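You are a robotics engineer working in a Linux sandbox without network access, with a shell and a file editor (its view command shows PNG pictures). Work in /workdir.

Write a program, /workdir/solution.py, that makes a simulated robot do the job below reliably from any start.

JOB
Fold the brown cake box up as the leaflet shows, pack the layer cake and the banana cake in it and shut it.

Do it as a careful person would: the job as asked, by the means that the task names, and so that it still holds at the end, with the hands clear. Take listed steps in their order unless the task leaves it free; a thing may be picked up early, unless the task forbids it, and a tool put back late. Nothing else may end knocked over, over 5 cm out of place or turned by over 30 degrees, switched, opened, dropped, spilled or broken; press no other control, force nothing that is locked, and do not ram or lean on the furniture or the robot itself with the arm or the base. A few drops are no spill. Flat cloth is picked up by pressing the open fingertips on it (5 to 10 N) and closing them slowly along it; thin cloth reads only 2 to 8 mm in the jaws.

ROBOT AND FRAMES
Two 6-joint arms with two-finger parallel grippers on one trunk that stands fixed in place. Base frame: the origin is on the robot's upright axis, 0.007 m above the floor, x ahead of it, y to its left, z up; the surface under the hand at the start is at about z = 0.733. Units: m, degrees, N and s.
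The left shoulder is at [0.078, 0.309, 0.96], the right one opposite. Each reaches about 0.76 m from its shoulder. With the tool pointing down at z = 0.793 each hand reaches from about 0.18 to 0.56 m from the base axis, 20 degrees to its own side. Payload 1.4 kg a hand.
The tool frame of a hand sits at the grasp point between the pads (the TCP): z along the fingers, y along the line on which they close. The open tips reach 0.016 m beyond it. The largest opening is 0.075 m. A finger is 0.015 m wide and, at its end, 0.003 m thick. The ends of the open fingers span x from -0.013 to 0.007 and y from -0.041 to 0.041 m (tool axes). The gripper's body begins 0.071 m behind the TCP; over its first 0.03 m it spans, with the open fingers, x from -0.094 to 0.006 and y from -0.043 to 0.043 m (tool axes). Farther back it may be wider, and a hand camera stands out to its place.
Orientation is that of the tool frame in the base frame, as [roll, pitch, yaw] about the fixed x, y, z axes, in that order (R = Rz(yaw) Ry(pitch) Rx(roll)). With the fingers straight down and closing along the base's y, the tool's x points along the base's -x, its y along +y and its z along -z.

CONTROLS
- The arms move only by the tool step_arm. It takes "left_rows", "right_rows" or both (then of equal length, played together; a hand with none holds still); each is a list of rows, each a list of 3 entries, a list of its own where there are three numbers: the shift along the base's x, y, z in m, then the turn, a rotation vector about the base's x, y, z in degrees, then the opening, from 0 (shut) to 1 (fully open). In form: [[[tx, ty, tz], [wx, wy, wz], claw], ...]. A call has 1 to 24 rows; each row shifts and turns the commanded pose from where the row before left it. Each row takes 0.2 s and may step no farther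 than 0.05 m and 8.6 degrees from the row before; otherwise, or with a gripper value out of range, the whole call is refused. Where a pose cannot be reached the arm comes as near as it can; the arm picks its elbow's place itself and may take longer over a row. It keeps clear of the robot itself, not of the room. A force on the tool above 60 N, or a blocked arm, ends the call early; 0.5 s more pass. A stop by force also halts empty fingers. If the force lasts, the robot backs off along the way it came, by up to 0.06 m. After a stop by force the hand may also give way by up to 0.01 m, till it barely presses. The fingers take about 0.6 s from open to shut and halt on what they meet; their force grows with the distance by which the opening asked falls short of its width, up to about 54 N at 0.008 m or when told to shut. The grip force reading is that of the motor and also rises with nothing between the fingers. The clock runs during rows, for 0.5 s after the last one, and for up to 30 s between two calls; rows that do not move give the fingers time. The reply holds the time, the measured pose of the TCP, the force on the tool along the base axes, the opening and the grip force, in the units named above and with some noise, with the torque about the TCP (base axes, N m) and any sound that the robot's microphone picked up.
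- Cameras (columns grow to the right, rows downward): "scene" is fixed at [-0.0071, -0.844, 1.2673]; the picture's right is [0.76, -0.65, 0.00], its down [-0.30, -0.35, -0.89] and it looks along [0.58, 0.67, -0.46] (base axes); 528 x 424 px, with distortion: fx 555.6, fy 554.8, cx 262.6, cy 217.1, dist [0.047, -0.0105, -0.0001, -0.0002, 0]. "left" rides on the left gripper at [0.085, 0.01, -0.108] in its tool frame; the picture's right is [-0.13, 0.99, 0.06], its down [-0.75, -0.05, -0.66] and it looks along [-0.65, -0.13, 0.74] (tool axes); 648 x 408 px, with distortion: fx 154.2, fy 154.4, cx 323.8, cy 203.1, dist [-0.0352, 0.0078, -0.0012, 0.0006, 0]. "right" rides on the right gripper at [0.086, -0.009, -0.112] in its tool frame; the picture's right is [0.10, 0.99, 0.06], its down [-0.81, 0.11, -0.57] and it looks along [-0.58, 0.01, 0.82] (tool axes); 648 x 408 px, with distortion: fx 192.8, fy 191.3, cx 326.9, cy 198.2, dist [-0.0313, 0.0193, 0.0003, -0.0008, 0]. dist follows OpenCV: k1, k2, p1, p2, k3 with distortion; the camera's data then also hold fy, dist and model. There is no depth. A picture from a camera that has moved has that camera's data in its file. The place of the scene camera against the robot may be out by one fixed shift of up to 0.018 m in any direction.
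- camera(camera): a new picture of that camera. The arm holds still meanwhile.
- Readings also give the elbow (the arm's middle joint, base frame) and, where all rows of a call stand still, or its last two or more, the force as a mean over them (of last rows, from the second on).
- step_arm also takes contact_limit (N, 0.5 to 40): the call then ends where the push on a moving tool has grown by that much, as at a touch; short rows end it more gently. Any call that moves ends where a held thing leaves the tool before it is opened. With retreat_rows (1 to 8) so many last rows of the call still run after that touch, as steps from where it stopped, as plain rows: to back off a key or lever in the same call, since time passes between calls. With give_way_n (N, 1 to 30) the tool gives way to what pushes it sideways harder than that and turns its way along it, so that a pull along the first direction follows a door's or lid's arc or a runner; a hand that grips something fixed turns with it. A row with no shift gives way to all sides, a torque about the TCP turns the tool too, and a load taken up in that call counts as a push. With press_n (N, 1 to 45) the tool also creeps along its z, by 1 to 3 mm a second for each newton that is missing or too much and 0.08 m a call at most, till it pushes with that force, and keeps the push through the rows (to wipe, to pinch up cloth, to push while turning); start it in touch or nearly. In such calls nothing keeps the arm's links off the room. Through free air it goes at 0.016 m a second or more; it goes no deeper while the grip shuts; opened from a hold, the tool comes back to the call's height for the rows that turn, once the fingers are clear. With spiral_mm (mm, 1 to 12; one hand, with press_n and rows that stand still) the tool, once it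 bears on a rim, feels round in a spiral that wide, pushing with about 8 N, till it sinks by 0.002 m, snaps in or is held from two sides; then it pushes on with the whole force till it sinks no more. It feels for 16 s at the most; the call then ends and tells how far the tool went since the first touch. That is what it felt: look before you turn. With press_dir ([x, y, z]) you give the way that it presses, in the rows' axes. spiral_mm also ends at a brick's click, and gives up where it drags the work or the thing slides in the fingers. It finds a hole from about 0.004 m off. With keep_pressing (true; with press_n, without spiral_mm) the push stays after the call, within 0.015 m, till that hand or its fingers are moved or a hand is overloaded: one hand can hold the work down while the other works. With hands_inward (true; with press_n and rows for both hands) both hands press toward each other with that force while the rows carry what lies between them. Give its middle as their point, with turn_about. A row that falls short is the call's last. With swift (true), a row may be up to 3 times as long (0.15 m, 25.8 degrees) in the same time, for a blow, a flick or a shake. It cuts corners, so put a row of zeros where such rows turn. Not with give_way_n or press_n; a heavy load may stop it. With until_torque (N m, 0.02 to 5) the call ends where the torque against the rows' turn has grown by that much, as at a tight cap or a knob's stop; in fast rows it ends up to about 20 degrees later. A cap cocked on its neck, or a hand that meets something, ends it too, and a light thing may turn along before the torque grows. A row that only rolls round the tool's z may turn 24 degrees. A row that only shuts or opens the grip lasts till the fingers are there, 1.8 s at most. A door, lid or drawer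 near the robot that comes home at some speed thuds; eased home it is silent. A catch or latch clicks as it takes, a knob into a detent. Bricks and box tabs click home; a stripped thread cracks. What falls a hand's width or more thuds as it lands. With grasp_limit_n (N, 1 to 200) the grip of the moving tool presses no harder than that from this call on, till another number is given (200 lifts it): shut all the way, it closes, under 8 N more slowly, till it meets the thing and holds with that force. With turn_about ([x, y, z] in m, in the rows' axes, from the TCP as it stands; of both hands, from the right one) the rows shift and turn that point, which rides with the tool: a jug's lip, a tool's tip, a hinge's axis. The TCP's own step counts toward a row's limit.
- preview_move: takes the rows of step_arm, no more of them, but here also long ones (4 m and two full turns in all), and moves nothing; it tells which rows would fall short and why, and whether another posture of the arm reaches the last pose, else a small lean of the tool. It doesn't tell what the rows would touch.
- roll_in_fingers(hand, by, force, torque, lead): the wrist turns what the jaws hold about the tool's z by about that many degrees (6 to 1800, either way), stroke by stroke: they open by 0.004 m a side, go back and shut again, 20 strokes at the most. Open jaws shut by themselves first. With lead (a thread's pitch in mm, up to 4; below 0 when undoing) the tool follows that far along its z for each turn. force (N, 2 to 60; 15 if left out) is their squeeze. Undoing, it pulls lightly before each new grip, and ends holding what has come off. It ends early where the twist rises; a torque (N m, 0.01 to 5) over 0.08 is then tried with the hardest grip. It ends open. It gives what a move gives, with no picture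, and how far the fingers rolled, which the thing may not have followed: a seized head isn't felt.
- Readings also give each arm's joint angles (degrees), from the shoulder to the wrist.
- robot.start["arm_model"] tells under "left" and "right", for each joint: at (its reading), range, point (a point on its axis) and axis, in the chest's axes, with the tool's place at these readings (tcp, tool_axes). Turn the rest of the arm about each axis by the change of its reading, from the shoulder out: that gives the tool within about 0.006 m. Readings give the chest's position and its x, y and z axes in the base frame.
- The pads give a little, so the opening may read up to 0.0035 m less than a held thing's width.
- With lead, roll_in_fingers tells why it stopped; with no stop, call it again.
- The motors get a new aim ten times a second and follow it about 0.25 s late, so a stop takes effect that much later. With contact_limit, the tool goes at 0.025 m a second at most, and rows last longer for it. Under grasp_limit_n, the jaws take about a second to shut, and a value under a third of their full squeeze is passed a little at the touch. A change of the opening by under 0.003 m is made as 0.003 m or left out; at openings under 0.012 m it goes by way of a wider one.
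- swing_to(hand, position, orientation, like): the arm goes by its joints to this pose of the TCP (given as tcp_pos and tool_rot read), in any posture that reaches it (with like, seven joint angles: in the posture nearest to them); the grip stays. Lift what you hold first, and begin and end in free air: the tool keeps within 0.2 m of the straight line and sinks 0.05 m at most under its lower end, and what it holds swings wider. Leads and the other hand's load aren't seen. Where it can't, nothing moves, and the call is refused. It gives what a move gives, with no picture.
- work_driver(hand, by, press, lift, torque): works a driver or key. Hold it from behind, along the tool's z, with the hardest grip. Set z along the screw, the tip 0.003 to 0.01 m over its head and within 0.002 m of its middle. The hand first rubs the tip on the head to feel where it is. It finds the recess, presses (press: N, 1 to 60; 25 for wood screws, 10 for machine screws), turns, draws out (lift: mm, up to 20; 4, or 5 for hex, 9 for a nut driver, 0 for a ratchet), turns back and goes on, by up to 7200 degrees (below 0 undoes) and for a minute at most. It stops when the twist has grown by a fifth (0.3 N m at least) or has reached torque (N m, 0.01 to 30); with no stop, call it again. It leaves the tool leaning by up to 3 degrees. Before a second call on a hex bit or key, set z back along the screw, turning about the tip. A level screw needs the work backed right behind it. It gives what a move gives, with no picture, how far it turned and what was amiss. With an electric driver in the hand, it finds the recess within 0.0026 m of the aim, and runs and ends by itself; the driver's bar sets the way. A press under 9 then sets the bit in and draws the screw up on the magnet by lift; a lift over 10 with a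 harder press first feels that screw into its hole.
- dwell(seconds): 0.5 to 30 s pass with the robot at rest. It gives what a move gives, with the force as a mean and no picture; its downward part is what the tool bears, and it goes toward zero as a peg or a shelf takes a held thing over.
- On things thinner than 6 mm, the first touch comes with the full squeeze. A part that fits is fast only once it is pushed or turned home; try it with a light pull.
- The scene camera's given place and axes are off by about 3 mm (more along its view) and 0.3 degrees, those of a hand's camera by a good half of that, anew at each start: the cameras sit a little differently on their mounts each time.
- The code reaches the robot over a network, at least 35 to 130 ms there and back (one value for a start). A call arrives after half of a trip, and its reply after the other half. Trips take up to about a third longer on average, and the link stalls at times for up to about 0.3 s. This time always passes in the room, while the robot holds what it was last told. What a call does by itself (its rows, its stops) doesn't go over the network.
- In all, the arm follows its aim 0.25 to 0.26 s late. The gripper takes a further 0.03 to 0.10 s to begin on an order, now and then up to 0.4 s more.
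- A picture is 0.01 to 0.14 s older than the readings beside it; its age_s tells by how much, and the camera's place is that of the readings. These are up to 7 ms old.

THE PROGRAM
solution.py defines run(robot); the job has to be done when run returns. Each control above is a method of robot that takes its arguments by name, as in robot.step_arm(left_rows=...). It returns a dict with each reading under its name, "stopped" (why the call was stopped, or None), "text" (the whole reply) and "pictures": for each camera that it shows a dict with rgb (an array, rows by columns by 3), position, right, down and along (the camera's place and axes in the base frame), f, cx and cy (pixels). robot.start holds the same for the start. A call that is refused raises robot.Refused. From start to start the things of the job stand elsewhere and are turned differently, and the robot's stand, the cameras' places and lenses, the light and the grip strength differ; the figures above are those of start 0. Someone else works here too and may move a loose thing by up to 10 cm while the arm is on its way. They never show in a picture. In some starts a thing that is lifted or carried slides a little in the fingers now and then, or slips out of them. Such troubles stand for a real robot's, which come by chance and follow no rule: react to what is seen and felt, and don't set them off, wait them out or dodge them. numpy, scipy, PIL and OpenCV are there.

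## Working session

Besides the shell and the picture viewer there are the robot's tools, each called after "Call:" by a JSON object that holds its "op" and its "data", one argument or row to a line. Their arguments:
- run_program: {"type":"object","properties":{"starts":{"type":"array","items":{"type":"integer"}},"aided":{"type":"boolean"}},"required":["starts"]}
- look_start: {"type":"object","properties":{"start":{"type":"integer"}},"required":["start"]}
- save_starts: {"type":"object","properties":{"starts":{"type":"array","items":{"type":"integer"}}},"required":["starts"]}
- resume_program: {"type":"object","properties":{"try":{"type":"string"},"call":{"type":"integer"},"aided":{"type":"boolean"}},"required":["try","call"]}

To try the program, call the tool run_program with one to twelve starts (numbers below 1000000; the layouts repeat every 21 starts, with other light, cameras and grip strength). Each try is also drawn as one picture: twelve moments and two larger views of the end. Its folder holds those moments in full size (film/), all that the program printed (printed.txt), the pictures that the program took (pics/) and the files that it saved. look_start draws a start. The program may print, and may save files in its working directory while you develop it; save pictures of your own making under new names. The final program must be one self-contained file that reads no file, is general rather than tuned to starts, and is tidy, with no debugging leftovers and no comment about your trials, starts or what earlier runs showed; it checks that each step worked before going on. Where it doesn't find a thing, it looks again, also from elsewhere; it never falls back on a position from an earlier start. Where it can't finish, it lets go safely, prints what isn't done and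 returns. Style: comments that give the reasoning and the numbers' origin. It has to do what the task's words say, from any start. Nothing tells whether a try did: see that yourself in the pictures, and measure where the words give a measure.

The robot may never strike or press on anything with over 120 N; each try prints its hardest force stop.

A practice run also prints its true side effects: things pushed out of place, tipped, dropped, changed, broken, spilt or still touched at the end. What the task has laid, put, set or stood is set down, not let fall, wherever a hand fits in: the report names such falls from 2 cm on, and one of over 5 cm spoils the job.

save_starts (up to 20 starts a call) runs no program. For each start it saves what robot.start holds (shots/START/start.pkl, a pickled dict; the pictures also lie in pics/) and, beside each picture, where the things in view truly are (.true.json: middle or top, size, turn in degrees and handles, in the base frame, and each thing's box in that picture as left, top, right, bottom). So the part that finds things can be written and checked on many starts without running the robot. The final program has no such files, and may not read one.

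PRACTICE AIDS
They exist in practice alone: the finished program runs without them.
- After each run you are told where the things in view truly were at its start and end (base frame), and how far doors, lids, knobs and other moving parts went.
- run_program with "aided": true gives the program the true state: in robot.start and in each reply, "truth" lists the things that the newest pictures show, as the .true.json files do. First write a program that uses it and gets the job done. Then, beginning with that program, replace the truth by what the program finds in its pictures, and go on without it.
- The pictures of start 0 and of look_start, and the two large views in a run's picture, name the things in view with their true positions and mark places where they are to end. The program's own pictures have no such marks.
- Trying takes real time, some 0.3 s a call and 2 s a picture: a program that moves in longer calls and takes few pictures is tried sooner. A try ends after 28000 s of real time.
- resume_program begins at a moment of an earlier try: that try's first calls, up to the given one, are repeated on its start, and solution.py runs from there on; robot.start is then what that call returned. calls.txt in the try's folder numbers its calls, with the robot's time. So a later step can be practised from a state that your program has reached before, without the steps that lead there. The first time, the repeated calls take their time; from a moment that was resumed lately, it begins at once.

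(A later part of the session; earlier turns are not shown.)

Call:
{"op": "run_program", "data": {
  "starts": [78,81,83,85,86,87,88,89,90,91,92,105],
  "aided": true
}}

```text
start 78: the program ran to its end; ended at 1719 s after 1240 calls; force stops 0; side effects: none; picture: runs/097_start78/film.png
truly, at the start (base frame, m): brown cake box middle [0.448, -0.247, 0.738], turned 169.0 degrees; layer cake middle [0.416, 0.007, 0.751], turned 146.0 degrees; brown cake box inside top [0.448, -0.249, 0.739], turned 169.0 degrees; banana cake middle [0.531, 0.154, 0.751], turned -179.0 degrees; brown cake box right side middle [0.333, -0.223, 0.738], turned to 0.0 degrees (shut 90.0, open 0.0); brown cake box right front ear middle [0.354, -0.118, 0.738], turned to -0.0 degrees (shut 90.0, open 0.0); brown cake box right back ear middle [0.311, -0.329, 0.738], turned to 0.0 degrees (shut 90.0, open 0.0); brown cake box front wall middle [0.47, -0.141, 0.738], turned to -0.0 degrees (shut 90.0, open 0.0); brown cake box wall top middle [0.476, -0.111, 0.738], turned to -0.0 degrees (shut 90.0, open 0.0); brown cake box back wall middle [0.427, -0.353, 0.738], turned to -0.0 degrees (shut 90.0, open 0.0); brown cake box inner wall middle [0.482, -0.083, 0.738], turned to -0.0 degrees (shut 90.0, open 0.0); brown cake box left side middle [0.564, -0.27, 0.738], turned to 0.0 degrees (shut 90.0, open 0.0); brown cake box right lid wing middle [0.301, -0.436, 0.738], turned to 0.0 degrees (shut 90.0, open 0.0); brown cake box left front ear middle [0.585, -0.165, 0.738], turned to -0.0 degrees (shut 90.0, open 0.0); brown cake box lid middle [0.407, -0.454, 0.738], turned to 0.0 degrees (shut 90.0, open 0.0); brown cake box left back ear middle [0.543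, -0.376, 0.738], turned to 0.0 degrees (shut 90.0, open 0.0)
truly, at the end (base frame, m): brown cake box middle [0.462, 0.0, 0.738], turned -180.0 degrees; layer cake middle [0.461, 0.031, 0.754], turned 180.0 degrees; banana cake middle [0.653, 0.195, 0.751], turned 171.0 degrees; brown cake box lid flap middle [0.462, -0.224, 0.899], turned to 65.9 degrees (shut 90.0, open 0.0); brown cake box right lid wing middle [0.377, -0.166, 0.841], turned to 97.5 degrees (shut 90.0, open 0.0); brown cake box lid middle [0.462, -0.177, 0.825], turned to 5.5 degrees (shut 90.0, open 0.0); brown cake box wall top middle [0.462, 0.079, 0.791], turned to 90.3 degrees (shut 90.0, open 0.0); brown cake box front wall middle [0.462, 0.082, 0.764], turned to 89.5 degrees (shut 90.0, open 0.0); brown cake box inner wall middle [0.462, 0.075, 0.765], turned to 89.0 degrees (shut 90.0, open 0.0); brown cake box right side middle [0.37, 0.0, 0.764], turned to 89.3 degrees (shut 90.0, open 0.0); brown cake box right back ear middle [0.399, -0.078, 0.765], turned to 90.0 degrees (shut 90.0, open 0.0); brown cake box back wall middle [0.462, -0.102, 0.755], turned to 38.8 degrees (shut 90.0, open 0.0); brown cake box left side middle [0.553, 0.001, 0.764], turned to 89.2 degrees (shut 90.0, open 0.0)
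truly, parts that move: brown cake box right side turns from 90 (shut) to 0 (open) degrees: 0 at the start, 0 to 143.8 on the way, 89.3 at the end; brown cake box right front ear turns from 90 (shut) to 0 (open) degrees: -0 at the start, -21.1 to 148.8 on the way, 89.6 at the end; brown cake box right back ear turns from 90 (shut) to 0 (open) degrees: 0 at the start, -21.1 to 153.5 on the way, 90 at the end; brown cake box front wall turns from 90 (shut) to 0 (open) degrees: -0 at the start, -0.3 to 90.6 on the way, 89.5 at the end; brown cake box wall top turns from 90 (shut) to 0 (open) degrees: -0 at the start, -0.1 to 97.5 on the way, 90.3 at the end; brown cake box back wall turns from 90 (shut) to 0 (open) degrees: -0 at the start, -1.8 to 40.3 on the way, 38.8 at the end; brown cake box inner wall turns from 90 (shut) to 0 (open) degrees: -0 at the start, -0 to 109 on the way, 89 at the end; brown cake box left side turns from 90 (shut) to 0 (open) degrees: 0 at the start, 0 to 148.1 on the way, 89.2 at the end
Stopped, because the banana cake does not get into the box. Not done: pack the banana cake, shut the box

start 81: the program ran to its end; ended at 2013 s after 1460 calls; force stops 0; side effects: none; picture: runs/097_start81/film.png
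truly, at the start (base frame, m): brown cake box middle [0.482, -0.217, 0.748], turned -156.0 degrees; layer cake middle [0.657, 0.047, 0.762], turned -26.0 degrees; brown cake box inside top [0.483, -0.219, 0.749], turned -156.0 degrees; banana cake middle [0.5, 0.139, 0.762], turned -86.0 degrees; brown cake box right front ear middle [0.33, -0.168, 0.748], turned to -0.0 degrees (shut 90.0, open 0.0); brown cake box right side middle [0.375, -0.266, 0.748], turned to 0.0 degrees (shut 90.0, open 0.0); brown cake box front wall middle [0.437, -0.119, 0.748], turned to -0.0 degrees (shut 90.0, open 0.0); brown cake box wall top middle [0.425, -0.092, 0.748], turned to -0.0 degrees (shut 90.0, open 0.0); brown cake box inner wall middle [0.413, -0.065, 0.748], turned to -0.0 degrees (shut 90.0, open 0.0); brown cake box right back ear middle [0.419, -0.364, 0.748], turned to 0.0 degrees (shut 90.0, open 0.0); brown cake box left front ear middle [0.545, -0.071, 0.748], turned to -0.0 degrees (shut 90.0, open 0.0); brown cake box back wall middle [0.527, -0.316, 0.748], turned to -0.0 degrees (shut 90.0, open 0.0); brown cake box left side middle [0.59, -0.168, 0.748], turned to 0.0 degrees (shut 90.0, open 0.0); brown cake box left back ear middle [0.634, -0.266, 0.748], turned to 0.0 degrees (shut 90.0, open 0.0); brown cake box right lid wing middle [0.473, -0.457, 0.748], turned to 0.0 degrees (shut 90.0, open 0.0); brown cake box lid middle [0.57, -0.41, 0.748], turned to 0.0 degrees (shut 90.0, open 0.0)
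truly, at the end (base frame, m): brown cake box middle [0.453, -0.003, 0.748], turned -179.0 degrees; layer cake middle [0.437, 0.019, 0.765], turned 1.0 degrees; banana cake middle [0.585, 0.196, 0.762], turned -10.0 degrees; brown cake box lid flap middle [0.456, -0.233, 0.904], turned to 66.0 degrees (shut 90.0, open 0.0); brown cake box right lid wing middle [0.371, -0.173, 0.849], turned to 98.3 degrees (shut 90.0, open 0.0); brown cake box lid middle [0.455, -0.183, 0.831], turned to 5.2 degrees (shut 90.0, open 0.0); brown cake box wall top middle [0.452, 0.076, 0.801], turned to 81.3 degrees (shut 90.0, open 0.0); brown cake box front wall middle [0.452, 0.079, 0.774], turned to 89.5 degrees (shut 90.0, open 0.0); brown cake box inner wall middle [0.452, 0.072, 0.776], turned to 97.8 degrees (shut 90.0, open 0.0); brown cake box left lid wing middle [0.538, -0.171, 0.848], turned to 102.1 degrees (shut 90.0, open 0.0); brown cake box right side middle [0.361, -0.004, 0.774], turned to 88.8 degrees (shut 90.0, open 0.0); brown cake box right back ear middle [0.391, -0.082, 0.775], turned to 89.9 degrees (shut 90.0, open 0.0); brown cake box back wall middle [0.454, -0.106, 0.764], turned to 37.1 degrees (shut 90.0, open 0.0); brown cake box left back ear middle [0.517, -0.083, 0.775], turned to 84.7 degrees (shut 90.0, open 0.0); brown cake box left side middle [0.545, -0.002, 0.774], turned to 88.9 degrees (shut 90.0, open 0.0)
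truly, parts that move: brown cake box right front ear turns from 90 (shut) to 0 (open) degrees: -0 at the start, -17.6 to 149 on the way, 89.6 at the end; brown cake box right side turns from 90 (shut) to 0 (open) degrees: 0 at the start, 0 to 142.5 on the way, 88.8 at the end; brown cake box front wall turns from 90 (shut) to 0 (open) degrees: -0 at the start, -2.5 to 90.7 on the way, 89.5 at the end; brown cake box wall top turns from 90 (shut) to 0 (open) degrees: -0 at the start, -0.1 to 99 on the way, 81.3 at the end; brown cake box inner wall turns from 90 (shut) to 0 (open) degrees: -0 at the start, -0 to 109.3 on the way, 97.8 at the end; brown cake box right back ear turns from 90 (shut) to 0 (open) degrees: 0 at the start, -17.6 to 153 on the way, 89.9 at the end; brown cake box left front ear turns from 90 (shut) to 0 (open) degrees: -0 at the start, -25.6 to 148.9 on the way, 89.6 at the end; brown cake box back wall turns from 90 (shut) to 0 (open) degrees: -0 at the start, -1 to 41 on the way, 37.1 at the end
Stopped, because the banana cake does not get into the box. Not done: pack the banana cake, shut the box

start 83: the program ran to its end; ended at 1783 s after 1336 calls; force stops 0; side effects: order banana cake was dropped, not set down; banana cake was let fall 6 cm into its place; picture: runs/097_start83/film.png
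truly, at the start (base frame, m): brown cake box middle [0.463, -0.15, 0.733], turned -179.0 degrees; layer cake middle [0.386, 0.078, 0.747], turned -159.0 degrees; brown cake box inside top [0.463, -0.151, 0.735], turned -179.0 degrees; banana cake middle [0.63, 0.113, 0.747], turned 172.0 degrees; brown cake box right back ear middle [0.346, -0.258, 0.733], turned to 0.0 degrees (shut 90.0, open 0.0); brown cake box right side middle [0.345, -0.151, 0.733], turned to 0.0 degrees (shut 90.0, open 0.0); brown cake box right front ear middle [0.344, -0.043, 0.733], turned to -0.0 degrees (shut 90.0, open 0.0); brown cake box back wall middle [0.464, -0.258, 0.733], turned to -0.0 degrees (shut 90.0, open 0.0); brown cake box inner wall middle [0.461, 0.018, 0.733], turned to -0.0 degrees (shut 90.0, open 0.0); brown cake box right lid wing middle [0.357, -0.365, 0.733], turned to 0.0 degrees (shut 90.0, open 0.0); brown cake box wall top middle [0.462, -0.012, 0.733], turned to -0.0 degrees (shut 90.0, open 0.0); brown cake box front wall middle [0.462, -0.041, 0.733], turned to -0.0 degrees (shut 90.0, open 0.0); brown cake box lid middle [0.465, -0.361, 0.733], turned to 0.0 degrees (shut 90.0, open 0.0); brown cake box left back ear middle [0.582, -0.256, 0.733], turned to 0.0 degrees (shut 90.0, open 0.0); brown cake box left side middle [0.581, -0.149, 0.733], turned to 0.0 degrees (shut 90.0, open 0.0); brown cake box lid flap middle [0.466, -0.459, 0.733], turned to 0.0 degrees (shut 90.0, open 0.0)
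truly, at the end (base frame, m): brown cake box middle [0.482, -0.009, 0.733], turned 179.0 degrees; layer cake middle [0.461, 0.028, 0.75], turned -177.0 degrees; banana cake middle [0.666, 0.131, 0.747], turned 163.0 degrees; brown cake box lid flap middle [0.478, -0.243, 0.886], turned to 66.1 degrees (shut 90.0, open 0.0); brown cake box lid middle [0.479, -0.191, 0.815], turned to 4.7 degrees (shut 90.0, open 0.0); brown cake box wall top middle [0.484, 0.069, 0.787], turned to 81.8 degrees (shut 90.0, open 0.0); brown cake box front wall middle [0.484, 0.072, 0.76], turned to 89.5 degrees (shut 90.0, open 0.0); brown cake box inner wall middle [0.484, 0.065, 0.761], turned to 97.3 degrees (shut 90.0, open 0.0); brown cake box left lid wing middle [0.562, -0.182, 0.832], turned to 101.7 degrees (shut 90.0, open 0.0); brown cake box right side middle [0.39, -0.008, 0.76], turned to 88.7 degrees (shut 90.0, open 0.0); brown cake box right back ear middle [0.418, -0.086, 0.76], turned to 89.9 degrees (shut 90.0, open 0.0); brown cake box back wall middle [0.481, -0.112, 0.749], turned to 36.3 degrees (shut 90.0, open 0.0); brown cake box left back ear middle [0.543, -0.09, 0.76], turned to 88.4 degrees (shut 90.0, open 0.0); brown cake box left side middle [0.574, -0.011, 0.76], turned to 89.8 degrees (shut 90.0, open 0.0)
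truly, parts that move: brown cake box right back ear turns from 90 (shut) to 0 (open) degrees: 0 at the start, -18.8 to 153.3 on the way, 89.9 at the end; brown cake box right side turns from 90 (shut) to 0 (open) degrees: 0 at the start, 0 to 142.9 on the way, 88.7 at the end; brown cake box right front ear turns from 90 (shut) to 0 (open) degrees: -0 at the start, -18.9 to 148.9 on the way, 89.9 at the end; brown cake box back wall turns from 90 (shut) to 0 (open) degrees: -0 at the start, -0.9 to 41 on the way, 36.3 at the end; brown cake box inner wall turns from 90 (shut) to 0 (open) degrees: -0 at the start, -0 to 110.2 on the way, 97.3 at the end; brown cake box right lid wing turns from 90 (shut) to 0 (open) degrees: 0 at the start, 0 to 162.4 on the way, 96.6 at the end; brown cake box wall top turns from 90 (shut) to 0 (open) degrees: -0 at the start, -0 to 97.5 on the way, 81.8 at the end; brown cake box front wall turns from 90 (shut) to 0 (open) degrees: -0 at the start, -0.2 to 90.5 on the way, 89.5 at the end
Stopped, because the banana cake does not get into the box. Not done: pack the banana cake, shut the box

start 85: the program ran to its end; ended at 1818 s after 1345 calls; force stops 0; side effects: none; picture: runs/097_start85/film.png
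truly, at the start (base frame, m): brown cake box middle [0.454, -0.124, 0.749], turned -154.0 degrees; layer cake middle [0.576, 0.234, 0.764], turned 128.0 degrees; brown cake box inside top [0.455, -0.125, 0.751], turned -154.0 degrees; banana cake middle [0.528, 0.093, 0.764], turned 178.0 degrees; brown cake box right lid wing middle [0.453, -0.364, 0.749], turned to 0.0 degrees (shut 90.0, open 0.0); brown cake box right back ear middle [0.396, -0.273, 0.749], turned to 0.0 degrees (shut 90.0, open 0.0); brown cake box right side middle [0.348, -0.176, 0.749], turned to 0.0 degrees (shut 90.0, open 0.0); brown cake box lid middle [0.548, -0.313, 0.749], turned to 0.0 degrees (shut 90.0, open 0.0); brown cake box lid flap middle [0.591, -0.402, 0.749], turned to 0.0 degrees (shut 90.0, open 0.0); brown cake box back wall middle [0.502, -0.221, 0.749], turned to -0.0 degrees (shut 90.0, open 0.0)
truly, at the end (base frame, m): brown cake box middle [0.474, 0.001, 0.749], turned 180.0 degrees; layer cake middle [0.459, 0.027, 0.767], turned -179.0 degrees; brown cake box inside top [0.474, -0.001, 0.751], turned 180.0 degrees; banana cake middle [0.614, 0.267, 0.764], turned -174.0 degrees; brown cake box lid flap middle [0.473, -0.229, 0.906], turned to 65.4 degrees (shut 90.0, open 0.0); brown cake box right lid wing middle [0.389, -0.167, 0.85], turned to 97.2 degrees (shut 90.0, open 0.0); brown cake box lid middle [0.473, -0.179, 0.833], turned to 4.8 degrees (shut 90.0, open 0.0); brown cake box wall top middle [0.475, 0.08, 0.803], turned to 82.1 degrees (shut 90.0, open 0.0); brown cake box front wall middle [0.475, 0.083, 0.776], turned to 89.5 degrees (shut 90.0, open 0.0); brown cake box inner wall middle [0.475, 0.076, 0.777], turned to 97.1 degrees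 (shut 90.0, open 0.0); brown cake box right side middle [0.382, 0.002, 0.776], turned to 89.3 degrees (shut 90.0, open 0.0); brown cake box right back ear middle [0.411, -0.077, 0.776], turned to 89.9 degrees (shut 90.0, open 0.0); brown cake box back wall middle [0.473, -0.102, 0.765], turned to 37.6 degrees (shut 90.0, open 0.0); brown cake box left back ear middle [0.536, -0.079, 0.776], turned to 86.9 degrees (shut 90.0, open 0.0); brown cake box left side middle [0.566, 0.0, 0.776], turned to 88.9 degrees (shut 90.0, open 0.0)
truly, parts that move: brown cake box right lid wing turns from 90 (shut) to 0 (open) degrees: 0 at the start, 0 to 163.3 on the way, 97.2 at the end; brown cake box right back ear turns from 90 (shut) to 0 (open) degrees: 0 at the start, -28.3 to 152.9 on the way, 89.9 at the end; brown cake box right side turns from 90 (shut) to 0 (open) degrees: 0 at the start, 0 to 147 on the way, 89.3 at the end; brown cake box lid turns from 90 (shut) to 0 (open) degrees: 0 at the start, -0.7 to 17.7 on the way, 4.8 at the end; brown cake box lid flap turns from 90 (shut) to 0 (open) degrees: 0 at the start, 0 to 116.5 on the way, 65.4 at the end; brown cake box back wall turns from 90 (shut) to 0 (open) degrees: -0 at the start, -0.7 to 40.3 on the way, 37.6 at the end; brown cake box right front ear turns from 90 (shut) to 0 (open) degrees: -0 at the start, -28.4 to 148.7 on the way, 89.6 at the end; brown cake box left lid wing turns from 90 (shut) to 0 (open) degrees: 0 at the start, 0 to 167.6 on the way, 99.6 at the end
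Stopped, because the banana cake does not get into the box. Not done: pack the banana cake, shut the box

start 86: the program ran to its end; ended at 1339 s after 953 calls; force stops 0; side effects: none; picture: runs/097_start86/film.png
truly, at the start (base frame, m): brown cake box middle [0.519, -0.135, 0.742], turned 161.0 degrees; layer cake middle [0.713, 0.225, 0.757], turned -137.0 degrees; brown cake box inside top [0.518, -0.137, 0.744], turned 161.0 degrees; banana cake middle [0.48, 0.166, 0.757], turned -134.0 degrees; brown cake box right back ear middle [0.372, -0.198, 0.742], turned to 0.0 degrees (shut 90.0, open 0.0); brown cake box right side middle [0.407, -0.096, 0.742], turned to -0.0 degrees (shut 90.0, open 0.0); brown cake box right lid wing middle [0.347, -0.302, 0.742], turned to 0.0 degrees (shut 90.0, open 0.0); brown cake box right front ear middle [0.443, 0.005, 0.742], turned to -0.0 degrees (shut 90.0, open 0.0); brown cake box back wall middle [0.483, -0.237, 0.742], turned to -0.0 degrees (shut 90.0, open 0.0); brown cake box lid middle [0.449, -0.335, 0.742], turned to 0.0 degrees (shut 90.0, open 0.0); brown cake box front wall middle [0.555, -0.033, 0.742], turned to -0.0 degrees (shut 90.0, open 0.0); brown cake box wall top middle [0.564, -0.005, 0.742], turned to -0.0 degrees (shut 90.0, open 0.0); brown cake box inner wall middle [0.574, 0.023, 0.742], turned to -0.0 degrees (shut 90.0, open 0.0); brown cake box lid flap middle [0.417, -0.428, 0.742], turned to 0.0 degrees (shut 90.0, open 0.0); brown cake box left back ear middle [0.595, -0.276, 0.742], turned to 0.0 degrees (shut 90.0, open 0.0); brown cake box left side middle [0.631, -0.174, 0.742], turned to 0.0 degrees (shut 90.0, open 0.0)
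truly, at the end (base frame, m): brown cake box middle [0.47, 0.003, 0.742], turned 180.0 degrees; layer cake middle [0.473, 0.031, 0.76], turned 178.0 degrees; brown cake box inside top [0.47, 0.001, 0.744], turned 180.0 degrees; banana cake middle [0.598, 0.271, 0.757], turned 178.0 degrees; brown cake box lid flap middle [0.469, -0.22, 0.905], turned to 65.9 degrees (shut 90.0, open 0.0); brown cake box right lid wing middle [0.385, -0.162, 0.847], turned to 97.7 degrees (shut 90.0, open 0.0); brown cake box right front ear middle [0.409, 0.081, 0.769], turned to 89.6 degrees (shut 90.0, open 0.0); brown cake box lid middle [0.469, -0.174, 0.83], turned to 5.6 degrees (shut 90.0, open 0.0); brown cake box wall top middle [0.471, 0.081, 0.796], turned to 80.2 degrees (shut 90.0, open 0.0); brown cake box front wall middle [0.471, 0.084, 0.769], turned to 89.5 degrees (shut 90.0, open 0.0); brown cake box inner wall middle [0.471, 0.077, 0.771], turned to 99.0 degrees (shut 90.0, open 0.0); brown cake box left lid wing middle [0.552, -0.163, 0.847], turned to 100.8 degrees (shut 90.0, open 0.0); brown cake box right side middle [0.379, 0.003, 0.769], turned to 89.2 degrees (shut 90.0, open 0.0); brown cake box right back ear middle [0.407, -0.075, 0.769], turned to 89.9 degrees (shut 90.0, open 0.0); brown cake box back wall middle [0.47, -0.1, 0.759], turned to 39.5 degrees (shut 90.0, open 0.0); brown cake box left back ear middle [0.532, -0.076, 0.77], turned to 90.0 degrees (shut 90.0, open 0.0)
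truly, parts that move: brown cake box right back ear turns from 90 (shut) to 0 (open) degrees: 0 at the start, -24.3 to 153.8 on the way, 89.9 at the end; brown cake box right side turns from 90 (shut) to 0 (open) degrees: -0 at the start, -0 to 145 on the way, 89.2 at the end; brown cake box right lid wing turns from 90 (shut) to 0 (open) degrees: 0 at the start, 0 to 163.9 on the way, 97.7 at the end; brown cake box right front ear turns from 90 (shut) to 0 (open) degrees: -0 at the start, -24.4 to 148.3 on the way, 89.6 at the end; brown cake box back wall turns from 90 (shut) to 0 (open) degrees: -0 at the start, -1.1 to 40.9 on the way, 39.5 at the end; brown cake box lid turns from 90 (shut) to 0 (open) degrees: 0 at the start, -0.1 to 18.2 on the way, 5.6 at the end; brown cake box front wall turns from 90 (shut) to 0 (open) degrees: -0 at the start, -2.8 to 90.6 on the way, 89.5 at the end; brown cake box wall top turns from 90 (shut) to 0 (open) degrees: -0 at the start, -0 to 98.2 on the way, 80.2 at the end
Stopped, because the banana cake does not get into the box. Not done: pack the banana cake, shut the box

start 87: the program ran to its end; ended at 1910 s after 1428 calls; force stops 0; side effects: none; picture: runs/097_start87/film.png
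truly, at the start (base frame, m): brown cake box middle [0.466, -0.052, 0.744], turned -165.0 degrees; layer cake middle [0.653, 0.106, 0.759], turned -157.0 degrees; brown cake box inside top [0.467, -0.054, 0.746], turned -165.0 degrees; banana cake middle [0.521, 0.329, 0.759], turned -137.0 degrees; brown cake box right lid wing middle [0.419, -0.288, 0.744], turned to 0.0 degrees (shut 90.0, open 0.0); brown cake box right back ear middle [0.381, -0.187, 0.744], turned to 0.0 degrees (shut 90.0, open 0.0); brown cake box lid flap middle [0.548, -0.351, 0.744], turned to 0.0 degrees (shut 90.0, open 0.0); brown cake box lid middle [0.522, -0.256, 0.744], turned to 0.0 degrees (shut 90.0, open 0.0); brown cake box back wall middle [0.495, -0.157, 0.744], turned to -0.0 degrees (shut 90.0, open 0.0); brown cake box right side middle [0.352, -0.083, 0.744], turned to 0.0 degrees (shut 90.0, open 0.0)
truly, at the end (base frame, m): brown cake box middle [0.469, 0.009, 0.744], turned -178.0 degrees; layer cake middle [0.437, 0.04, 0.762], turned -177.0 degrees; banana cake middle [0.585, 0.286, 0.759], turned 177.0 degrees; brown cake box lid flap middle [0.476, -0.224, 0.898], turned to 65.3 degrees (shut 90.0, open 0.0); brown cake box right lid wing middle [0.39, -0.165, 0.844], turned to 98.2 degrees (shut 90.0, open 0.0); brown cake box lid middle [0.474, -0.173, 0.826], turned to 4.9 degrees (shut 90.0, open 0.0); brown cake box wall top middle [0.466, 0.087, 0.798], turned to 83.9 degrees (shut 90.0, open 0.0); brown cake box front wall middle [0.466, 0.09, 0.771], turned to 89.5 degrees (shut 90.0, open 0.0); brown cake box inner wall middle [0.467, 0.083, 0.772], turned to 95.2 degrees (shut 90.0, open 0.0); brown cake box right side middle [0.377, 0.006,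 0.771], turned to 88.8 degrees (shut 90.0, open 0.0); brown cake box right back ear middle [0.408, -0.071, 0.771], turned to 89.9 degrees (shut 90.0, open 0.0); brown cake box back wall middle [0.472, -0.094, 0.76], turned to 36.5 degrees (shut 90.0, open 0.0); brown cake box left side middle [0.561, 0.011, 0.771], turned to 88.9 degrees (shut 90.0, open 0.0)
truly, parts that move: brown cake box right lid wing turns from 90 (shut) to 0 (open) degrees: 0 at the start, 0 to 165.1 on the way, 98.2 at the end; brown cake box right back ear turns from 90 (shut) to 0 (open) degrees: 0 at the start, -37.9 to 153.4 on the way, 89.9 at the end; brown cake box lid flap turns from 90 (shut) to 0 (open) degrees: 0 at the start, 0 to 116.6 on the way, 65.3 at the end; brown cake box lid turns from 90 (shut) to 0 (open) degrees: 0 at the start, -0.3 to 17.9 on the way, 4.9 at the end; brown cake box back wall turns from 90 (shut) to 0 (open) degrees: -0 at the start, -0.6 to 40.9 on the way, 36.5 at the end; brown cake box right side turns from 90 (shut) to 0 (open) degrees: 0 at the start, 0 to 149.1 on the way, 88.8 at the end; brown cake box left lid wing turns from 90 (shut) to 0 (open) degrees: 0 at the start, 0 to 167.1 on the way, 99.4 at the end; brown cake box wall top turns from 90 (shut) to 0 (open) degrees: -0 at the start, -0.1 to 97.7 on the way, 83.9 at the end
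Stopped, because the banana cake does not get into the box. Not done: pack the banana cake, shut the box

start 88: the program ran to its end; ended at 1983 s after 1491 calls; force stops 0; side effects: none; picture: runs/097_start88/film.png
truly, at the start (base frame, m): brown cake box middle [0.497, -0.177, 0.749], turned 174.0 degrees; layer cake middle [0.594, 0.111, 0.763], turned -118.0 degrees; brown cake box inside top [0.497, -0.178, 0.75], turned 174.0 degrees; banana cake middle [0.424, 0.081, 0.763], turned 56.0 degrees; brown cake box right side middle [0.38, -0.165, 0.749], turned to 0.0 degrees (shut 90.0, open 0.0); brown cake box right back ear middle [0.369, -0.272, 0.749], turned to 0.0 degrees (shut 90.0, open 0.0); brown cake box right front ear middle [0.39, -0.058, 0.749], turned to -0.0 degrees (shut 90.0, open 0.0); brown cake box right lid wing middle [0.369, -0.38, 0.749], turned to 0.0 degrees (shut 90.0, open 0.0); brown cake box back wall middle [0.487, -0.284, 0.749], turned to -0.0 degrees (shut 90.0, open 0.0); brown cake box front wall middle [0.508, -0.069, 0.749], turned to -0.0 degrees (shut 90.0, open 0.0); brown cake box wall top middle [0.511, -0.039, 0.749], turned to -0.0 degrees (shut 90.0, open 0.0); brown cake box lid middle [0.477, -0.387, 0.749], turned to 0.0 degrees (shut 90.0, open 0.0); brown cake box inner wall middle [0.514, -0.01, 0.749], turned to -0.0 degrees (shut 90.0, open 0.0); brown cake box left side middle [0.615, -0.188, 0.749], turned to 0.0 degrees (shut 90.0, open 0.0); brown cake box left back ear middle [0.604, -0.295, 0.749], turned to 0.0 degrees (shut 90.0, open 0.0); brown cake box lid flap middle [0.467, -0.485, 0.749], turned to 0.0 degrees (shut 90.0, open 0.0)
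truly, at the end (base frame, m): layer cake middle [0.444, 0.025, 0.766], turned -178.0 degrees; banana cake middle [0.638, 0.299, 0.763], turned -180.0 degrees; brown cake box lid flap middle [0.479, -0.239, 0.899], turned to 65.5 degrees (shut 90.0, open 0.0); brown cake box right lid wing middle [0.392, -0.178, 0.846], turned to 95.9 degrees (shut 90.0, open 0.0); brown cake box lid middle [0.477, -0.186, 0.829], turned to 4.2 degrees (shut 90.0, open 0.0); brown cake box wall top middle [0.469, 0.076, 0.802], turned to 81.6 degrees (shut 90.0, open 0.0); brown cake box front wall middle [0.469, 0.079, 0.775], turned to 89.5 degrees (shut 90.0, open 0.0); brown cake box inner wall middle [0.469, 0.072, 0.777], turned to 97.5 degrees (shut 90.0, open 0.0); brown cake box right back ear middle [0.411, -0.083, 0.776], turned to 89.8 degrees (shut 90.0, open 0.0); brown cake box right side middle [0.38, -0.006, 0.775], turned to 88.7 degrees (shut 90.0, open 0.0); brown cake box back wall middle [0.475, -0.106, 0.764], turned to 35.6 degrees (shut 90.0, open 0.0)
truly, parts that move: brown cake box right side turns from 90 (shut) to 0 (open) degrees: 0 at the start, 0 to 145 on the way, 88.7 at the end; brown cake box right back ear turns from 90 (shut) to 0 (open) degrees: 0 at the start, -24.3 to 153 on the way, 89.8 at the end; brown cake box right front ear turns from 90 (shut) to 0 (open) degrees: -0 at the start, -24.4 to 148.4 on the way, 89.6 at the end; brown cake box right lid wing turns from 90 (shut) to 0 (open) degrees: 0 at the start, 0 to 161.4 on the way, 95.9 at the end; brown cake box back wall turns from 90 (shut) to 0 (open) degrees: -0 at the start, -0.8 to 40.3 on the way, 35.6 at the end; brown cake box front wall turns from 90 (shut) to 0 (open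) degrees: -0 at the start, -1.3 to 90.5 on the way, 89.5 at the end; brown cake box wall top turns from 90 (shut) to 0 (open) degrees: -0 at the start, -0.1 to 98 on the way, 81.6 at the end; brown cake box lid turns from 90 (shut) to 0 (open) degrees: 0 at the start, -0.1 to 17.6 on the way, 4.2 at the end
Stopped, because the banana cake does not get into the box. Not done: pack the banana cake, shut the box

start 89: the program ran to its end; ended at 1933 s after 1500 calls; force stops 0; side effects: none; picture: runs/097_start89/film.png
truly, at the start (base frame, m): brown cake box middle [0.488, -0.129, 0.746], turned 174.0 degrees; layer cake middle [0.45, 0.303, 0.759], turned 161.0 degrees; brown cake box inside top [0.487, -0.131, 0.747], turned 174.0 degrees; banana cake middle [0.654, 0.12, 0.759], turned 58.0 degrees; brown cake box lid flap middle [0.457, -0.437, 0.746], turned to 0.0 degrees (shut 90.0, open 0.0); brown cake box right lid wing middle [0.36, -0.332, 0.746], turned to 0.0 degrees (shut 90.0, open 0.0); brown cake box lid middle [0.467, -0.339, 0.746], turned to 0.0 degrees (shut 90.0, open 0.0); brown cake box left lid wing middle [0.573, -0.353, 0.746], turned to 0.0 degrees (shut 90.0, open 0.0); brown cake box right back ear middle [0.36, -0.224, 0.746], turned to 0.0 degrees (shut 90.0, open 0.0); brown cake box back wall middle [0.477, -0.237, 0.746], turned to -0.0 degrees (shut 90.0, open 0.0); brown cake box left back ear middle [0.594, -0.248, 0.746], turned to 0.0 degrees (shut 90.0, open 0.0)
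truly, at the end (base frame, m): brown cake box middle [0.467, -0.002, 0.746], turned -178.0 degrees; layer cake middle [0.439, 0.025, 0.762], turned -175.0 degrees; brown cake box inside top [0.467, -0.004, 0.747], turned -178.0 degrees; banana cake middle [0.586, 0.177, 0.759], turned -10.0 degrees; brown cake box lid flap middle [0.477, -0.233, 0.901], turned to 65.9 degrees (shut 90.0, open 0.0); brown cake box right lid wing middle [0.389, -0.175, 0.846], turned to 93.9 degrees (shut 90.0, open 0.0); brown cake box lid middle [0.475, -0.183, 0.829], turned to 4.8 degrees (shut 90.0, open 0.0); brown cake box wall top middle [0.464, 0.076, 0.799], turned to 86.6 degrees (shut 90.0, open 0.0); brown cake box front wall middle [0.464, 0.08, 0.772], turned to 89.5 degrees (shut 90.0, open 0.0); brown cake box inner wall middle [0.464, 0.072, 0.773], turned to 92.6 degrees (shut 90.0, open 0.0); brown cake box left lid wing middle [0.557, -0.169, 0.846], turned to 101.6 degrees (shut 90.0, open 0.0); brown cake box right side middle [0.375, -0.006, 0.772], turned to 88.9 degrees (shut 90.0, open 0.0); brown cake box right back ear middle [0.408, -0.083, 0.773], turned to 89.9 degrees (shut 90.0, open 0.0); brown cake box back wall middle [0.472, -0.105, 0.762], turned to 37.1 degrees (shut 90.0, open 0.0); brown cake box left side middle [0.559, 0.002, 0.772], turned to 89.0 degrees (shut 90.0, open 0.0); brown cake box left back ear middle [0.533, -0.08, 0.773], turned to 84.8 degrees (shut 90.0, open 0.0)
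truly, parts that move: brown cake box lid flap turns from 90 (shut) to 0 (open) degrees: 0 at the start, 0 to 117.4 on the way, 65.9 at the end; brown cake box right lid wing turns from 90 (shut) to 0 (open) degrees: 0 at the start, 0 to 158 on the way, 93.9 at the end; brown cake box lid turns from 90 (shut) to 0 (open) degrees: 0 at the start, -0.3 to 17.7 on the way, 4.8 at the end; brown cake box left lid wing turns from 90 (shut) to 0 (open) degrees: 0 at the start, 0 to 170.8 on the way, 101.6 at the end; brown cake box right back ear turns from 90 (shut) to 0 (open) degrees: 0 at the start, -20 to 153.5 on the way, 89.9 at the end; brown cake box back wall turns from 90 (shut) to 0 (open) degrees: -0 at the start, -0.9 to 40.9 on the way, 37.1 at the end; brown cake box left back ear turns from 90 (shut) to 0 (open) degrees: 0 at the start, -27.8 to 143.5 on the way, 84.8 at the end; brown cake box right side turns from 90 (shut) to 0 (open) degrees: 0 at the start, 0 to 143.4 on the way, 88.9 at the end
Stopped, because the banana cake does not get into the box. Not done: pack the banana cake, shut the box

start 90: the program ran to its end; ended at 1867 s after 1290 calls; force stops 0; side effects: none; picture: runs/097_start90/film.png
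truly, at the start (base frame, m): brown cake box middle [0.479, -0.088, 0.739], turned -129.0 degrees; layer cake middle [0.589, 0.227, 0.754], turned 149.0 degrees; brown cake box inside top [0.48, -0.089, 0.741], turned -129.0 degrees; banana cake middle [0.517, 0.452, 0.754], turned -24.0 degrees; brown cake box right back ear middle [0.487, -0.247, 0.739], turned to 0.0 degrees (shut 90.0, open 0.0); brown cake box right side middle [0.404, -0.179, 0.739], turned to 0.0 degrees (shut 90.0, open 0.0); brown cake box right lid wing middle [0.577, -0.307, 0.739], turned to 0.0 degrees (shut 90.0, open 0.0); brown cake box right front ear middle [0.321, -0.111, 0.739], turned to -0.0 degrees (shut 90.0, open 0.0)
truly, at the end (base frame, m): brown cake box middle [0.463, 0.02, 0.739], turned -177.0 degrees; layer cake middle [0.457, 0.05, 0.757], turned -177.0 degrees; banana cake middle [0.504, 0.44, 0.754], turned -26.0 degrees; brown cake box lid flap middle [0.475, -0.204, 0.901], turned to 66.3 degrees (shut 90.0, open 0.0); brown cake box right lid wing middle [0.388, -0.15, 0.843], turned to 97.1 degrees (shut 90.0, open 0.0); brown cake box lid middle [0.473, -0.157, 0.826], turned to 5.8 degrees (shut 90.0, open 0.0); brown cake box wall top middle [0.459, 0.098, 0.792], turned to 88.7 degrees (shut 90.0, open 0.0); brown cake box front wall middle [0.459, 0.102, 0.766], turned to 89.5 degrees (shut 90.0, open 0.0); brown cake box inner wall middle [0.459, 0.094, 0.766], turned to 90.5 degrees (shut 90.0, open 0.0); brown cake box left lid wing middle [0.556, -0.141, 0.843], turned to 99.0 degrees (shut 90.0, open 0.0); brown cake box right side middle [0.372, 0.015, 0.766], turned to 89.6 degrees (shut 90.0, open 0.0); brown cake box right back ear middle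 [0.405, -0.061, 0.766], turned to 90.1 degrees (shut 90.0, open 0.0); brown cake box back wall middle [0.469, -0.082, 0.756], turned to 38.9 degrees (shut 90.0, open 0.0); brown cake box left side middle [0.555, 0.025, 0.766], turned to 89.9 degrees (shut 90.0, open 0.0); brown cake box left back ear middle [0.529, -0.056, 0.766], turned to 88.5 degrees (shut 90.0, open 0.0)
truly, parts that move: brown cake box right back ear turns from 90 (shut) to 0 (open) degrees: 0 at the start, -26.3 to 153.9 on the way, 90.1 at the end; brown cake box right side turns from 90 (shut) to 0 (open) degrees: 0 at the start, 0 to 145.7 on the way, 89.6 at the end; brown cake box right lid wing turns from 90 (shut) to 0 (open) degrees: 0 at the start, 0 to 163.1 on the way, 97.1 at the end; brown cake box right front ear turns from 90 (shut) to 0 (open) degrees: -0 at the start, -26.3 to 148.6 on the way, 89.6 at the end; brown cake box back wall turns from 90 (shut) to 0 (open) degrees: -0 at the start, -0.7 to 40.6 on the way, 38.9 at the end; brown cake box lid turns from 90 (shut) to 0 (open) degrees: 0 at the start, -1.2 to 18.5 on the way, 5.8 at the end; brown cake box front wall turns from 90 (shut) to 0 (open) degrees: -0 at the start, -0.6 to 90.5 on the way, 89.5 at the end; brown cake box left front ear turns from 90 (shut) to 0 (open) degrees: -0 at the start, -35.7 to 149.2 on the way, 89.6 at the end
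Stopped, because the banana cake does not get into the box. Not done: pack the banana cake, shut the box

start 91: the program ran to its end; ended at 1817 s after 1420 calls; force stops 0; side effects: none; picture: runs/097_start91/film.png
truly, at the start (base frame, m): brown cake box middle [0.389, -0.125, 0.747], turned 179.0 degrees; layer cake middle [0.504, 0.298, 0.761], turned 3.0 degrees; brown cake box inside top [0.389, -0.127, 0.749], turned 179.0 degrees; banana cake middle [0.524, 0.162, 0.761], turned 166.0 degrees; brown cake box right side middle [0.271, -0.123, 0.747], turned to -0.0 degrees (shut 90.0, open 0.0); brown cake box right front ear middle [0.274, -0.015, 0.747], turned to -0.0 degrees (shut 90.0, open 0.0); brown cake box right back ear middle [0.269, -0.23, 0.747], turned to 0.0 degrees (shut 90.0, open 0.0); brown cake box front wall middle [0.392, -0.017, 0.747], turned to -0.0 degrees (shut 90.0, open 0.0); brown cake box back wall middle [0.387, -0.234, 0.747], turned to -0.0 degrees (shut 90.0, open 0.0); brown cake box wall top middle [0.392, 0.013, 0.747], turned to -0.0 degrees (shut 90.0, open 0.0); brown cake box inner wall middle [0.393, 0.042, 0.747], turned to -0.0 degrees (shut 90.0, open 0.0); brown cake box left side middle [0.507, -0.128, 0.747], turned to 0.0 degrees (shut 90.0, open 0.0); brown cake box left front ear middle [0.51, -0.021, 0.747], turned to -0.0 degrees (shut 90.0, open 0.0); brown cake box right lid wing middle [0.277, -0.337, 0.747], turned to 0.0 degrees (shut 90.0, open 0.0); brown cake box left back ear middle [0.505, -0.236, 0.747], turned to 0.0 degrees (shut 90.0, open 0.0); brown cake box lid middle [0.384, -0.337, 0.747], turned to 0.0 degrees (shut 90.0, open 0.0)
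truly, at the end (base frame, m): brown cake box middle [0.474, -0.001, 0.747], turned -179.0 degrees; layer cake middle [0.448, 0.031, 0.764], turned 2.0 degrees; banana cake middle [0.595, 0.162, 0.761], turned 165.0 degrees; brown cake box lid flap middle [0.477, -0.229, 0.905], turned to 65.4 degrees (shut 90.0, open 0.0); brown cake box lid middle [0.476, -0.18, 0.832], turned to 4.6 degrees (shut 90.0, open 0.0); brown cake box wall top middle [0.472, 0.078, 0.801], turned to 82.4 degrees (shut 90.0, open 0.0); brown cake box front wall middle [0.472, 0.081, 0.774], turned to 89.5 degrees (shut 90.0, open 0.0); brown cake box inner wall middle [0.472, 0.074, 0.775], turned to 96.8 degrees (shut 90.0, open 0.0); brown cake box left lid wing middle [0.56, -0.167, 0.849], turned to 98.6 degrees (shut 90.0, open 0.0); brown cake box right side middle [0.382, -0.002, 0.774], turned to 89.0 degrees (shut 90.0, open 0.0); brown cake box back wall middle [0.475, -0.103, 0.764], turned to 38.2 degrees (shut 90.0, open 0.0); brown cake box left back ear middle [0.537, -0.078, 0.775], turned to 89.9 degrees (shut 90.0, open 0.0); brown cake box left side middle [0.566, 0.001, 0.774], turned to 88.8 degrees (shut 90.0, open 0.0)
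truly, parts that move: brown cake box right side turns from 90 (shut) to 0 (open) degrees: -0 at the start, -0 to 144.6 on the way, 89 at the end; brown cake box right front ear turns from 90 (shut) to 0 (open) degrees: -0 at the start, -23.4 to 148.8 on the way, 89.6 at the end; brown cake box right back ear turns from 90 (shut) to 0 (open) degrees: 0 at the start, -23.4 to 154 on the way, 90 at the end; brown cake box front wall turns from 90 (shut) to 0 (open) degrees: -0 at the start, -1.3 to 90.6 on the way, 89.5 at the end; brown cake box back wall turns from 90 (shut) to 0 (open) degrees: -0 at the start, -1 to 40.2 on the way, 38.2 at the end; brown cake box wall top turns from 90 (shut) to 0 (open) degrees: -0 at the start, -0 to 98.2 on the way, 82.4 at the end; brown cake box inner wall turns from 90 (shut) to 0 (open) degrees: -0 at the start, -0 to 109 on the way, 96.8 at the end; brown cake box left side turns from 90 (shut) to 0 (open) degrees: 0 at the start, 0 to 146.4 on the way, 88.8 at the end
Stopped, because the banana cake does not get into the box. Not done: pack the banana cake, shut the box

start 92: the program ran to its end; ended at 1862 s after 1370 calls; force stops 0; side effects: none; picture: runs/097_start92/film.png
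truly, at the start (base frame, m): brown cake box middle [0.466, -0.063, 0.733], turned -179.0 degrees; layer cake middle [0.562, 0.188, 0.748], turned -39.0 degrees; brown cake box inside top [0.466, -0.065, 0.735], turned -179.0 degrees; banana cake middle [0.583, 0.315, 0.748], turned 67.0 degrees; brown cake box right side middle [0.348, -0.066, 0.733], turned to -0.0 degrees (shut 90.0, open 0.0); brown cake box right back ear middle [0.351, -0.174, 0.733], turned to 0.0 degrees (shut 90.0, open 0.0); brown cake box right front ear middle [0.346, 0.041, 0.733], turned to -0.0 degrees (shut 90.0, open 0.0); brown cake box back wall middle [0.469, -0.172, 0.733], turned to -0.0 degrees (shut 90.0, open 0.0); brown cake box front wall middle [0.464, 0.045, 0.733], turned to -0.0 degrees (shut 90.0, open 0.0); brown cake box right lid wing middle [0.364, -0.28, 0.733], turned to 0.0 degrees (shut 90.0, open 0.0); brown cake box wall top middle [0.463, 0.075, 0.733], turned to -0.0 degrees (shut 90.0, open 0.0); brown cake box inner wall middle [0.463, 0.104, 0.733], turned to -0.0 degrees (shut 90.0, open 0.0); brown cake box lid middle [0.471, -0.275, 0.733], turned to 0.0 degrees (shut 90.0, open 0.0); brown cake box left side middle [0.585, -0.061, 0.733], turned to 0.0 degrees (shut 90.0, open 0.0); brown cake box left back ear middle [0.587, -0.168, 0.733], turned to 0.0 degrees (shut 90.0, open 0.0); brown cake box left front ear middle [0.582, 0.047, 0.733], turned to -0.0 degrees (shut 90.0, open 0.0)
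truly, at the end (base frame, m): brown cake box middle [0.453, 0.014, 0.733], turned -177.0 degrees; layer cake middle [0.42, 0.045, 0.75], turned 4.0 degrees; brown cake box inside top [0.453, 0.012, 0.735], turned -177.0 degrees; banana cake middle [0.566, 0.162, 0.748], turned -12.0 degrees; brown cake box lid flap middle [0.467, -0.22, 0.886], turned to 65.6 degrees (shut 90.0, open 0.0); brown cake box right lid wing middle [0.379, -0.163, 0.832], turned to 96.8 degrees (shut 90.0, open 0.0); brown cake box lid middle [0.464, -0.168, 0.815], turned to 4.1 degrees (shut 90.0, open 0.0); brown cake box wall top middle [0.449, 0.092, 0.787], turned to 81.5 degrees (shut 90.0, open 0.0); brown cake box front wall middle [0.448, 0.096, 0.76], turned to 89.5 degrees (shut 90.0, open 0.0); brown cake box inner wall middle [0.449, 0.088, 0.761], turned to 97.6 degrees (shut 90.0, open 0.0); brown cake box left lid wing middle [0.547, -0.153, 0.832], turned to 98.2 degrees (shut 90.0, open 0.0); brown cake box right side middle [0.362, 0.009, 0.76], turned to 90.6 degrees (shut 90.0, open 0.0); brown cake box right back ear middle [0.396, -0.068, 0.76], turned to 89.8 degrees (shut 90.0, open 0.0); brown cake box back wall middle [0.459, -0.089, 0.749], turned to 36.4 degrees (shut 90.0, open 0.0); brown cake box left side middle [0.545, 0.019, 0.76], turned to 88.9 degrees (shut 90.0, open 0.0); brown cake box left back ear middle [0.521, -0.063, 0.761], turned to 85.7 degrees (shut 90.0, open 0.0)
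truly, parts that move: brown cake box right side turns from 90 (shut) to 0 (open) degrees: -0 at the start, -0 to 148.3 on the way, 90.6 at the end; brown cake box right back ear turns from 90 (shut) to 0 (open) degrees: 0 at the start, -34.6 to 153.2 on the way, 89.8 at the end; brown cake box right front ear turns from 90 (shut) to 0 (open) degrees: -0 at the start, -34.7 to 149 on the way, 89.6 at the end; brown cake box back wall turns from 90 (shut) to 0 (open) degrees: -0 at the start, -0.6 to 40.2 on the way, 36.4 at the end; brown cake box front wall turns from 90 (shut) to 0 (open) degrees: -0 at the start, -1.6 to 90.6 on the way, 89.5 at the end; brown cake box right lid wing turns from 90 (shut) to 0 (open) degrees: 0 at the start, 0 to 165.5 on the way, 96.8 at the end; brown cake box wall top turns from 90 (shut) to 0 (open) degrees: -0 at the start, -0 to 98.1 on the way, 81.5 at the end; brown cake box inner wall turns from 90 (shut) to 0 (open) degrees: -0 at the start, -0 to 105.8 on the way, 97.6 at the end
Stopped, because the banana cake does not get into the box. Not done: pack the banana cake, shut the box

start 105: the program ran to its end; ended at 1922 s after 1409 calls; force stops 0; side effects: none; picture: runs/097_start105/film.png
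truly, at the start (base frame, m): brown cake box middle [0.466, -0.208, 0.734], turned -168.0 degrees; layer cake middle [0.714, 0.145, 0.75], turned 99.0 degrees; brown cake box inside top [0.466, -0.21, 0.736], turned -168.0 degrees; banana cake middle [0.474, 0.204, 0.75], turned 91.0 degrees; brown cake box right lid wing middle [0.404, -0.44, 0.734], turned to 0.0 degrees (shut 90.0, open 0.0); brown cake box right back ear middle [0.372, -0.338, 0.734], turned to 0.0 degrees (shut 90.0, open 0.0); brown cake box right side middle [0.35, -0.232, 0.734], turned to 0.0 degrees (shut 90.0, open 0.0); brown cake box lid middle [0.509, -0.415, 0.734], turned to 0.0 degrees (shut 90.0, open 0.0); brown cake box lid flap middle [0.528, -0.512, 0.734], turned to 0.0 degrees (shut 90.0, open 0.0); brown cake box back wall middle [0.488, -0.315, 0.734], turned to -0.0 degrees (shut 90.0, open 0.0)
truly, at the end (base frame, m): layer cake middle [0.444, 0.029, 0.753], turned -177.0 degrees; banana cake middle [0.588, 0.314, 0.75], turned -179.0 degrees; brown cake box lid flap middle [0.473, -0.218, 0.895], turned to 66.2 degrees (shut 90.0, open 0.0); brown cake box right lid wing middle [0.386, -0.163, 0.838], turned to 95.9 degrees (shut 90.0, open 0.0); brown cake box lid middle [0.471, -0.171, 0.821], turned to 5.8 degrees (shut 90.0, open 0.0); brown cake box wall top middle [0.458, 0.086, 0.787], turned to 89.8 degrees (shut 90.0, open 0.0); brown cake box front wall middle [0.458, 0.089, 0.761], turned to 89.5 degrees (shut 90.0, open 0.0); brown cake box inner wall middle [0.458, 0.082, 0.761], turned to 89.5 degrees (shut 90.0, open 0.0); brown cake box right side middle [0.371, 0.003, 0.761], turned to 90.1 degrees (shut 90.0, open 0.0); brown cake box right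 back ear middle [0.404, -0.074, 0.761], turned to 90.1 degrees (shut 90.0, open 0.0); brown cake box back wall middle [0.467, -0.095, 0.751], turned to 38.4 degrees (shut 90.0, open 0.0); brown cake box left side middle [0.554, 0.012, 0.761], turned to 89.2 degrees (shut 90.0, open 0.0)
truly, parts that move: brown cake box right lid wing turns from 90 (shut) to 0 (open) degrees: 0 at the start, 0 to 161.3 on the way, 95.9 at the end; brown cake box right back ear turns from 90 (shut) to 0 (open) degrees: 0 at the start, -27.9 to 154.1 on the way, 90.1 at the end; brown cake box right side turns from 90 (shut) to 0 (open) degrees: 0 at the start, 0 to 146.8 on the way, 90.1 at the end; brown cake box lid turns from 90 (shut) to 0 (open) degrees: 0 at the start, -0.6 to 18.6 on the way, 5.8 at the end; brown cake box lid flap turns from 90 (shut) to 0 (open) degrees: 0 at the start, 0 to 117.3 on the way, 66.2 at the end; brown cake box back wall turns from 90 (shut) to 0 (open) degrees: -0 at the start, -1.7 to 41.1 on the way, 38.4 at the end; brown cake box right front ear turns from 90 (shut) to 0 (open) degrees: -0 at the start, -13.2 to 148.3 on the way, 89.6 at the end; brown cake box left lid wing turns from 90 (shut) to 0 (open) degrees: 0 at the start, 0 to 169.5 on the way, 101.1 at the end
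Stopped, because the banana cake does not get into the box. Not done: pack the banana cake, shut the box
```

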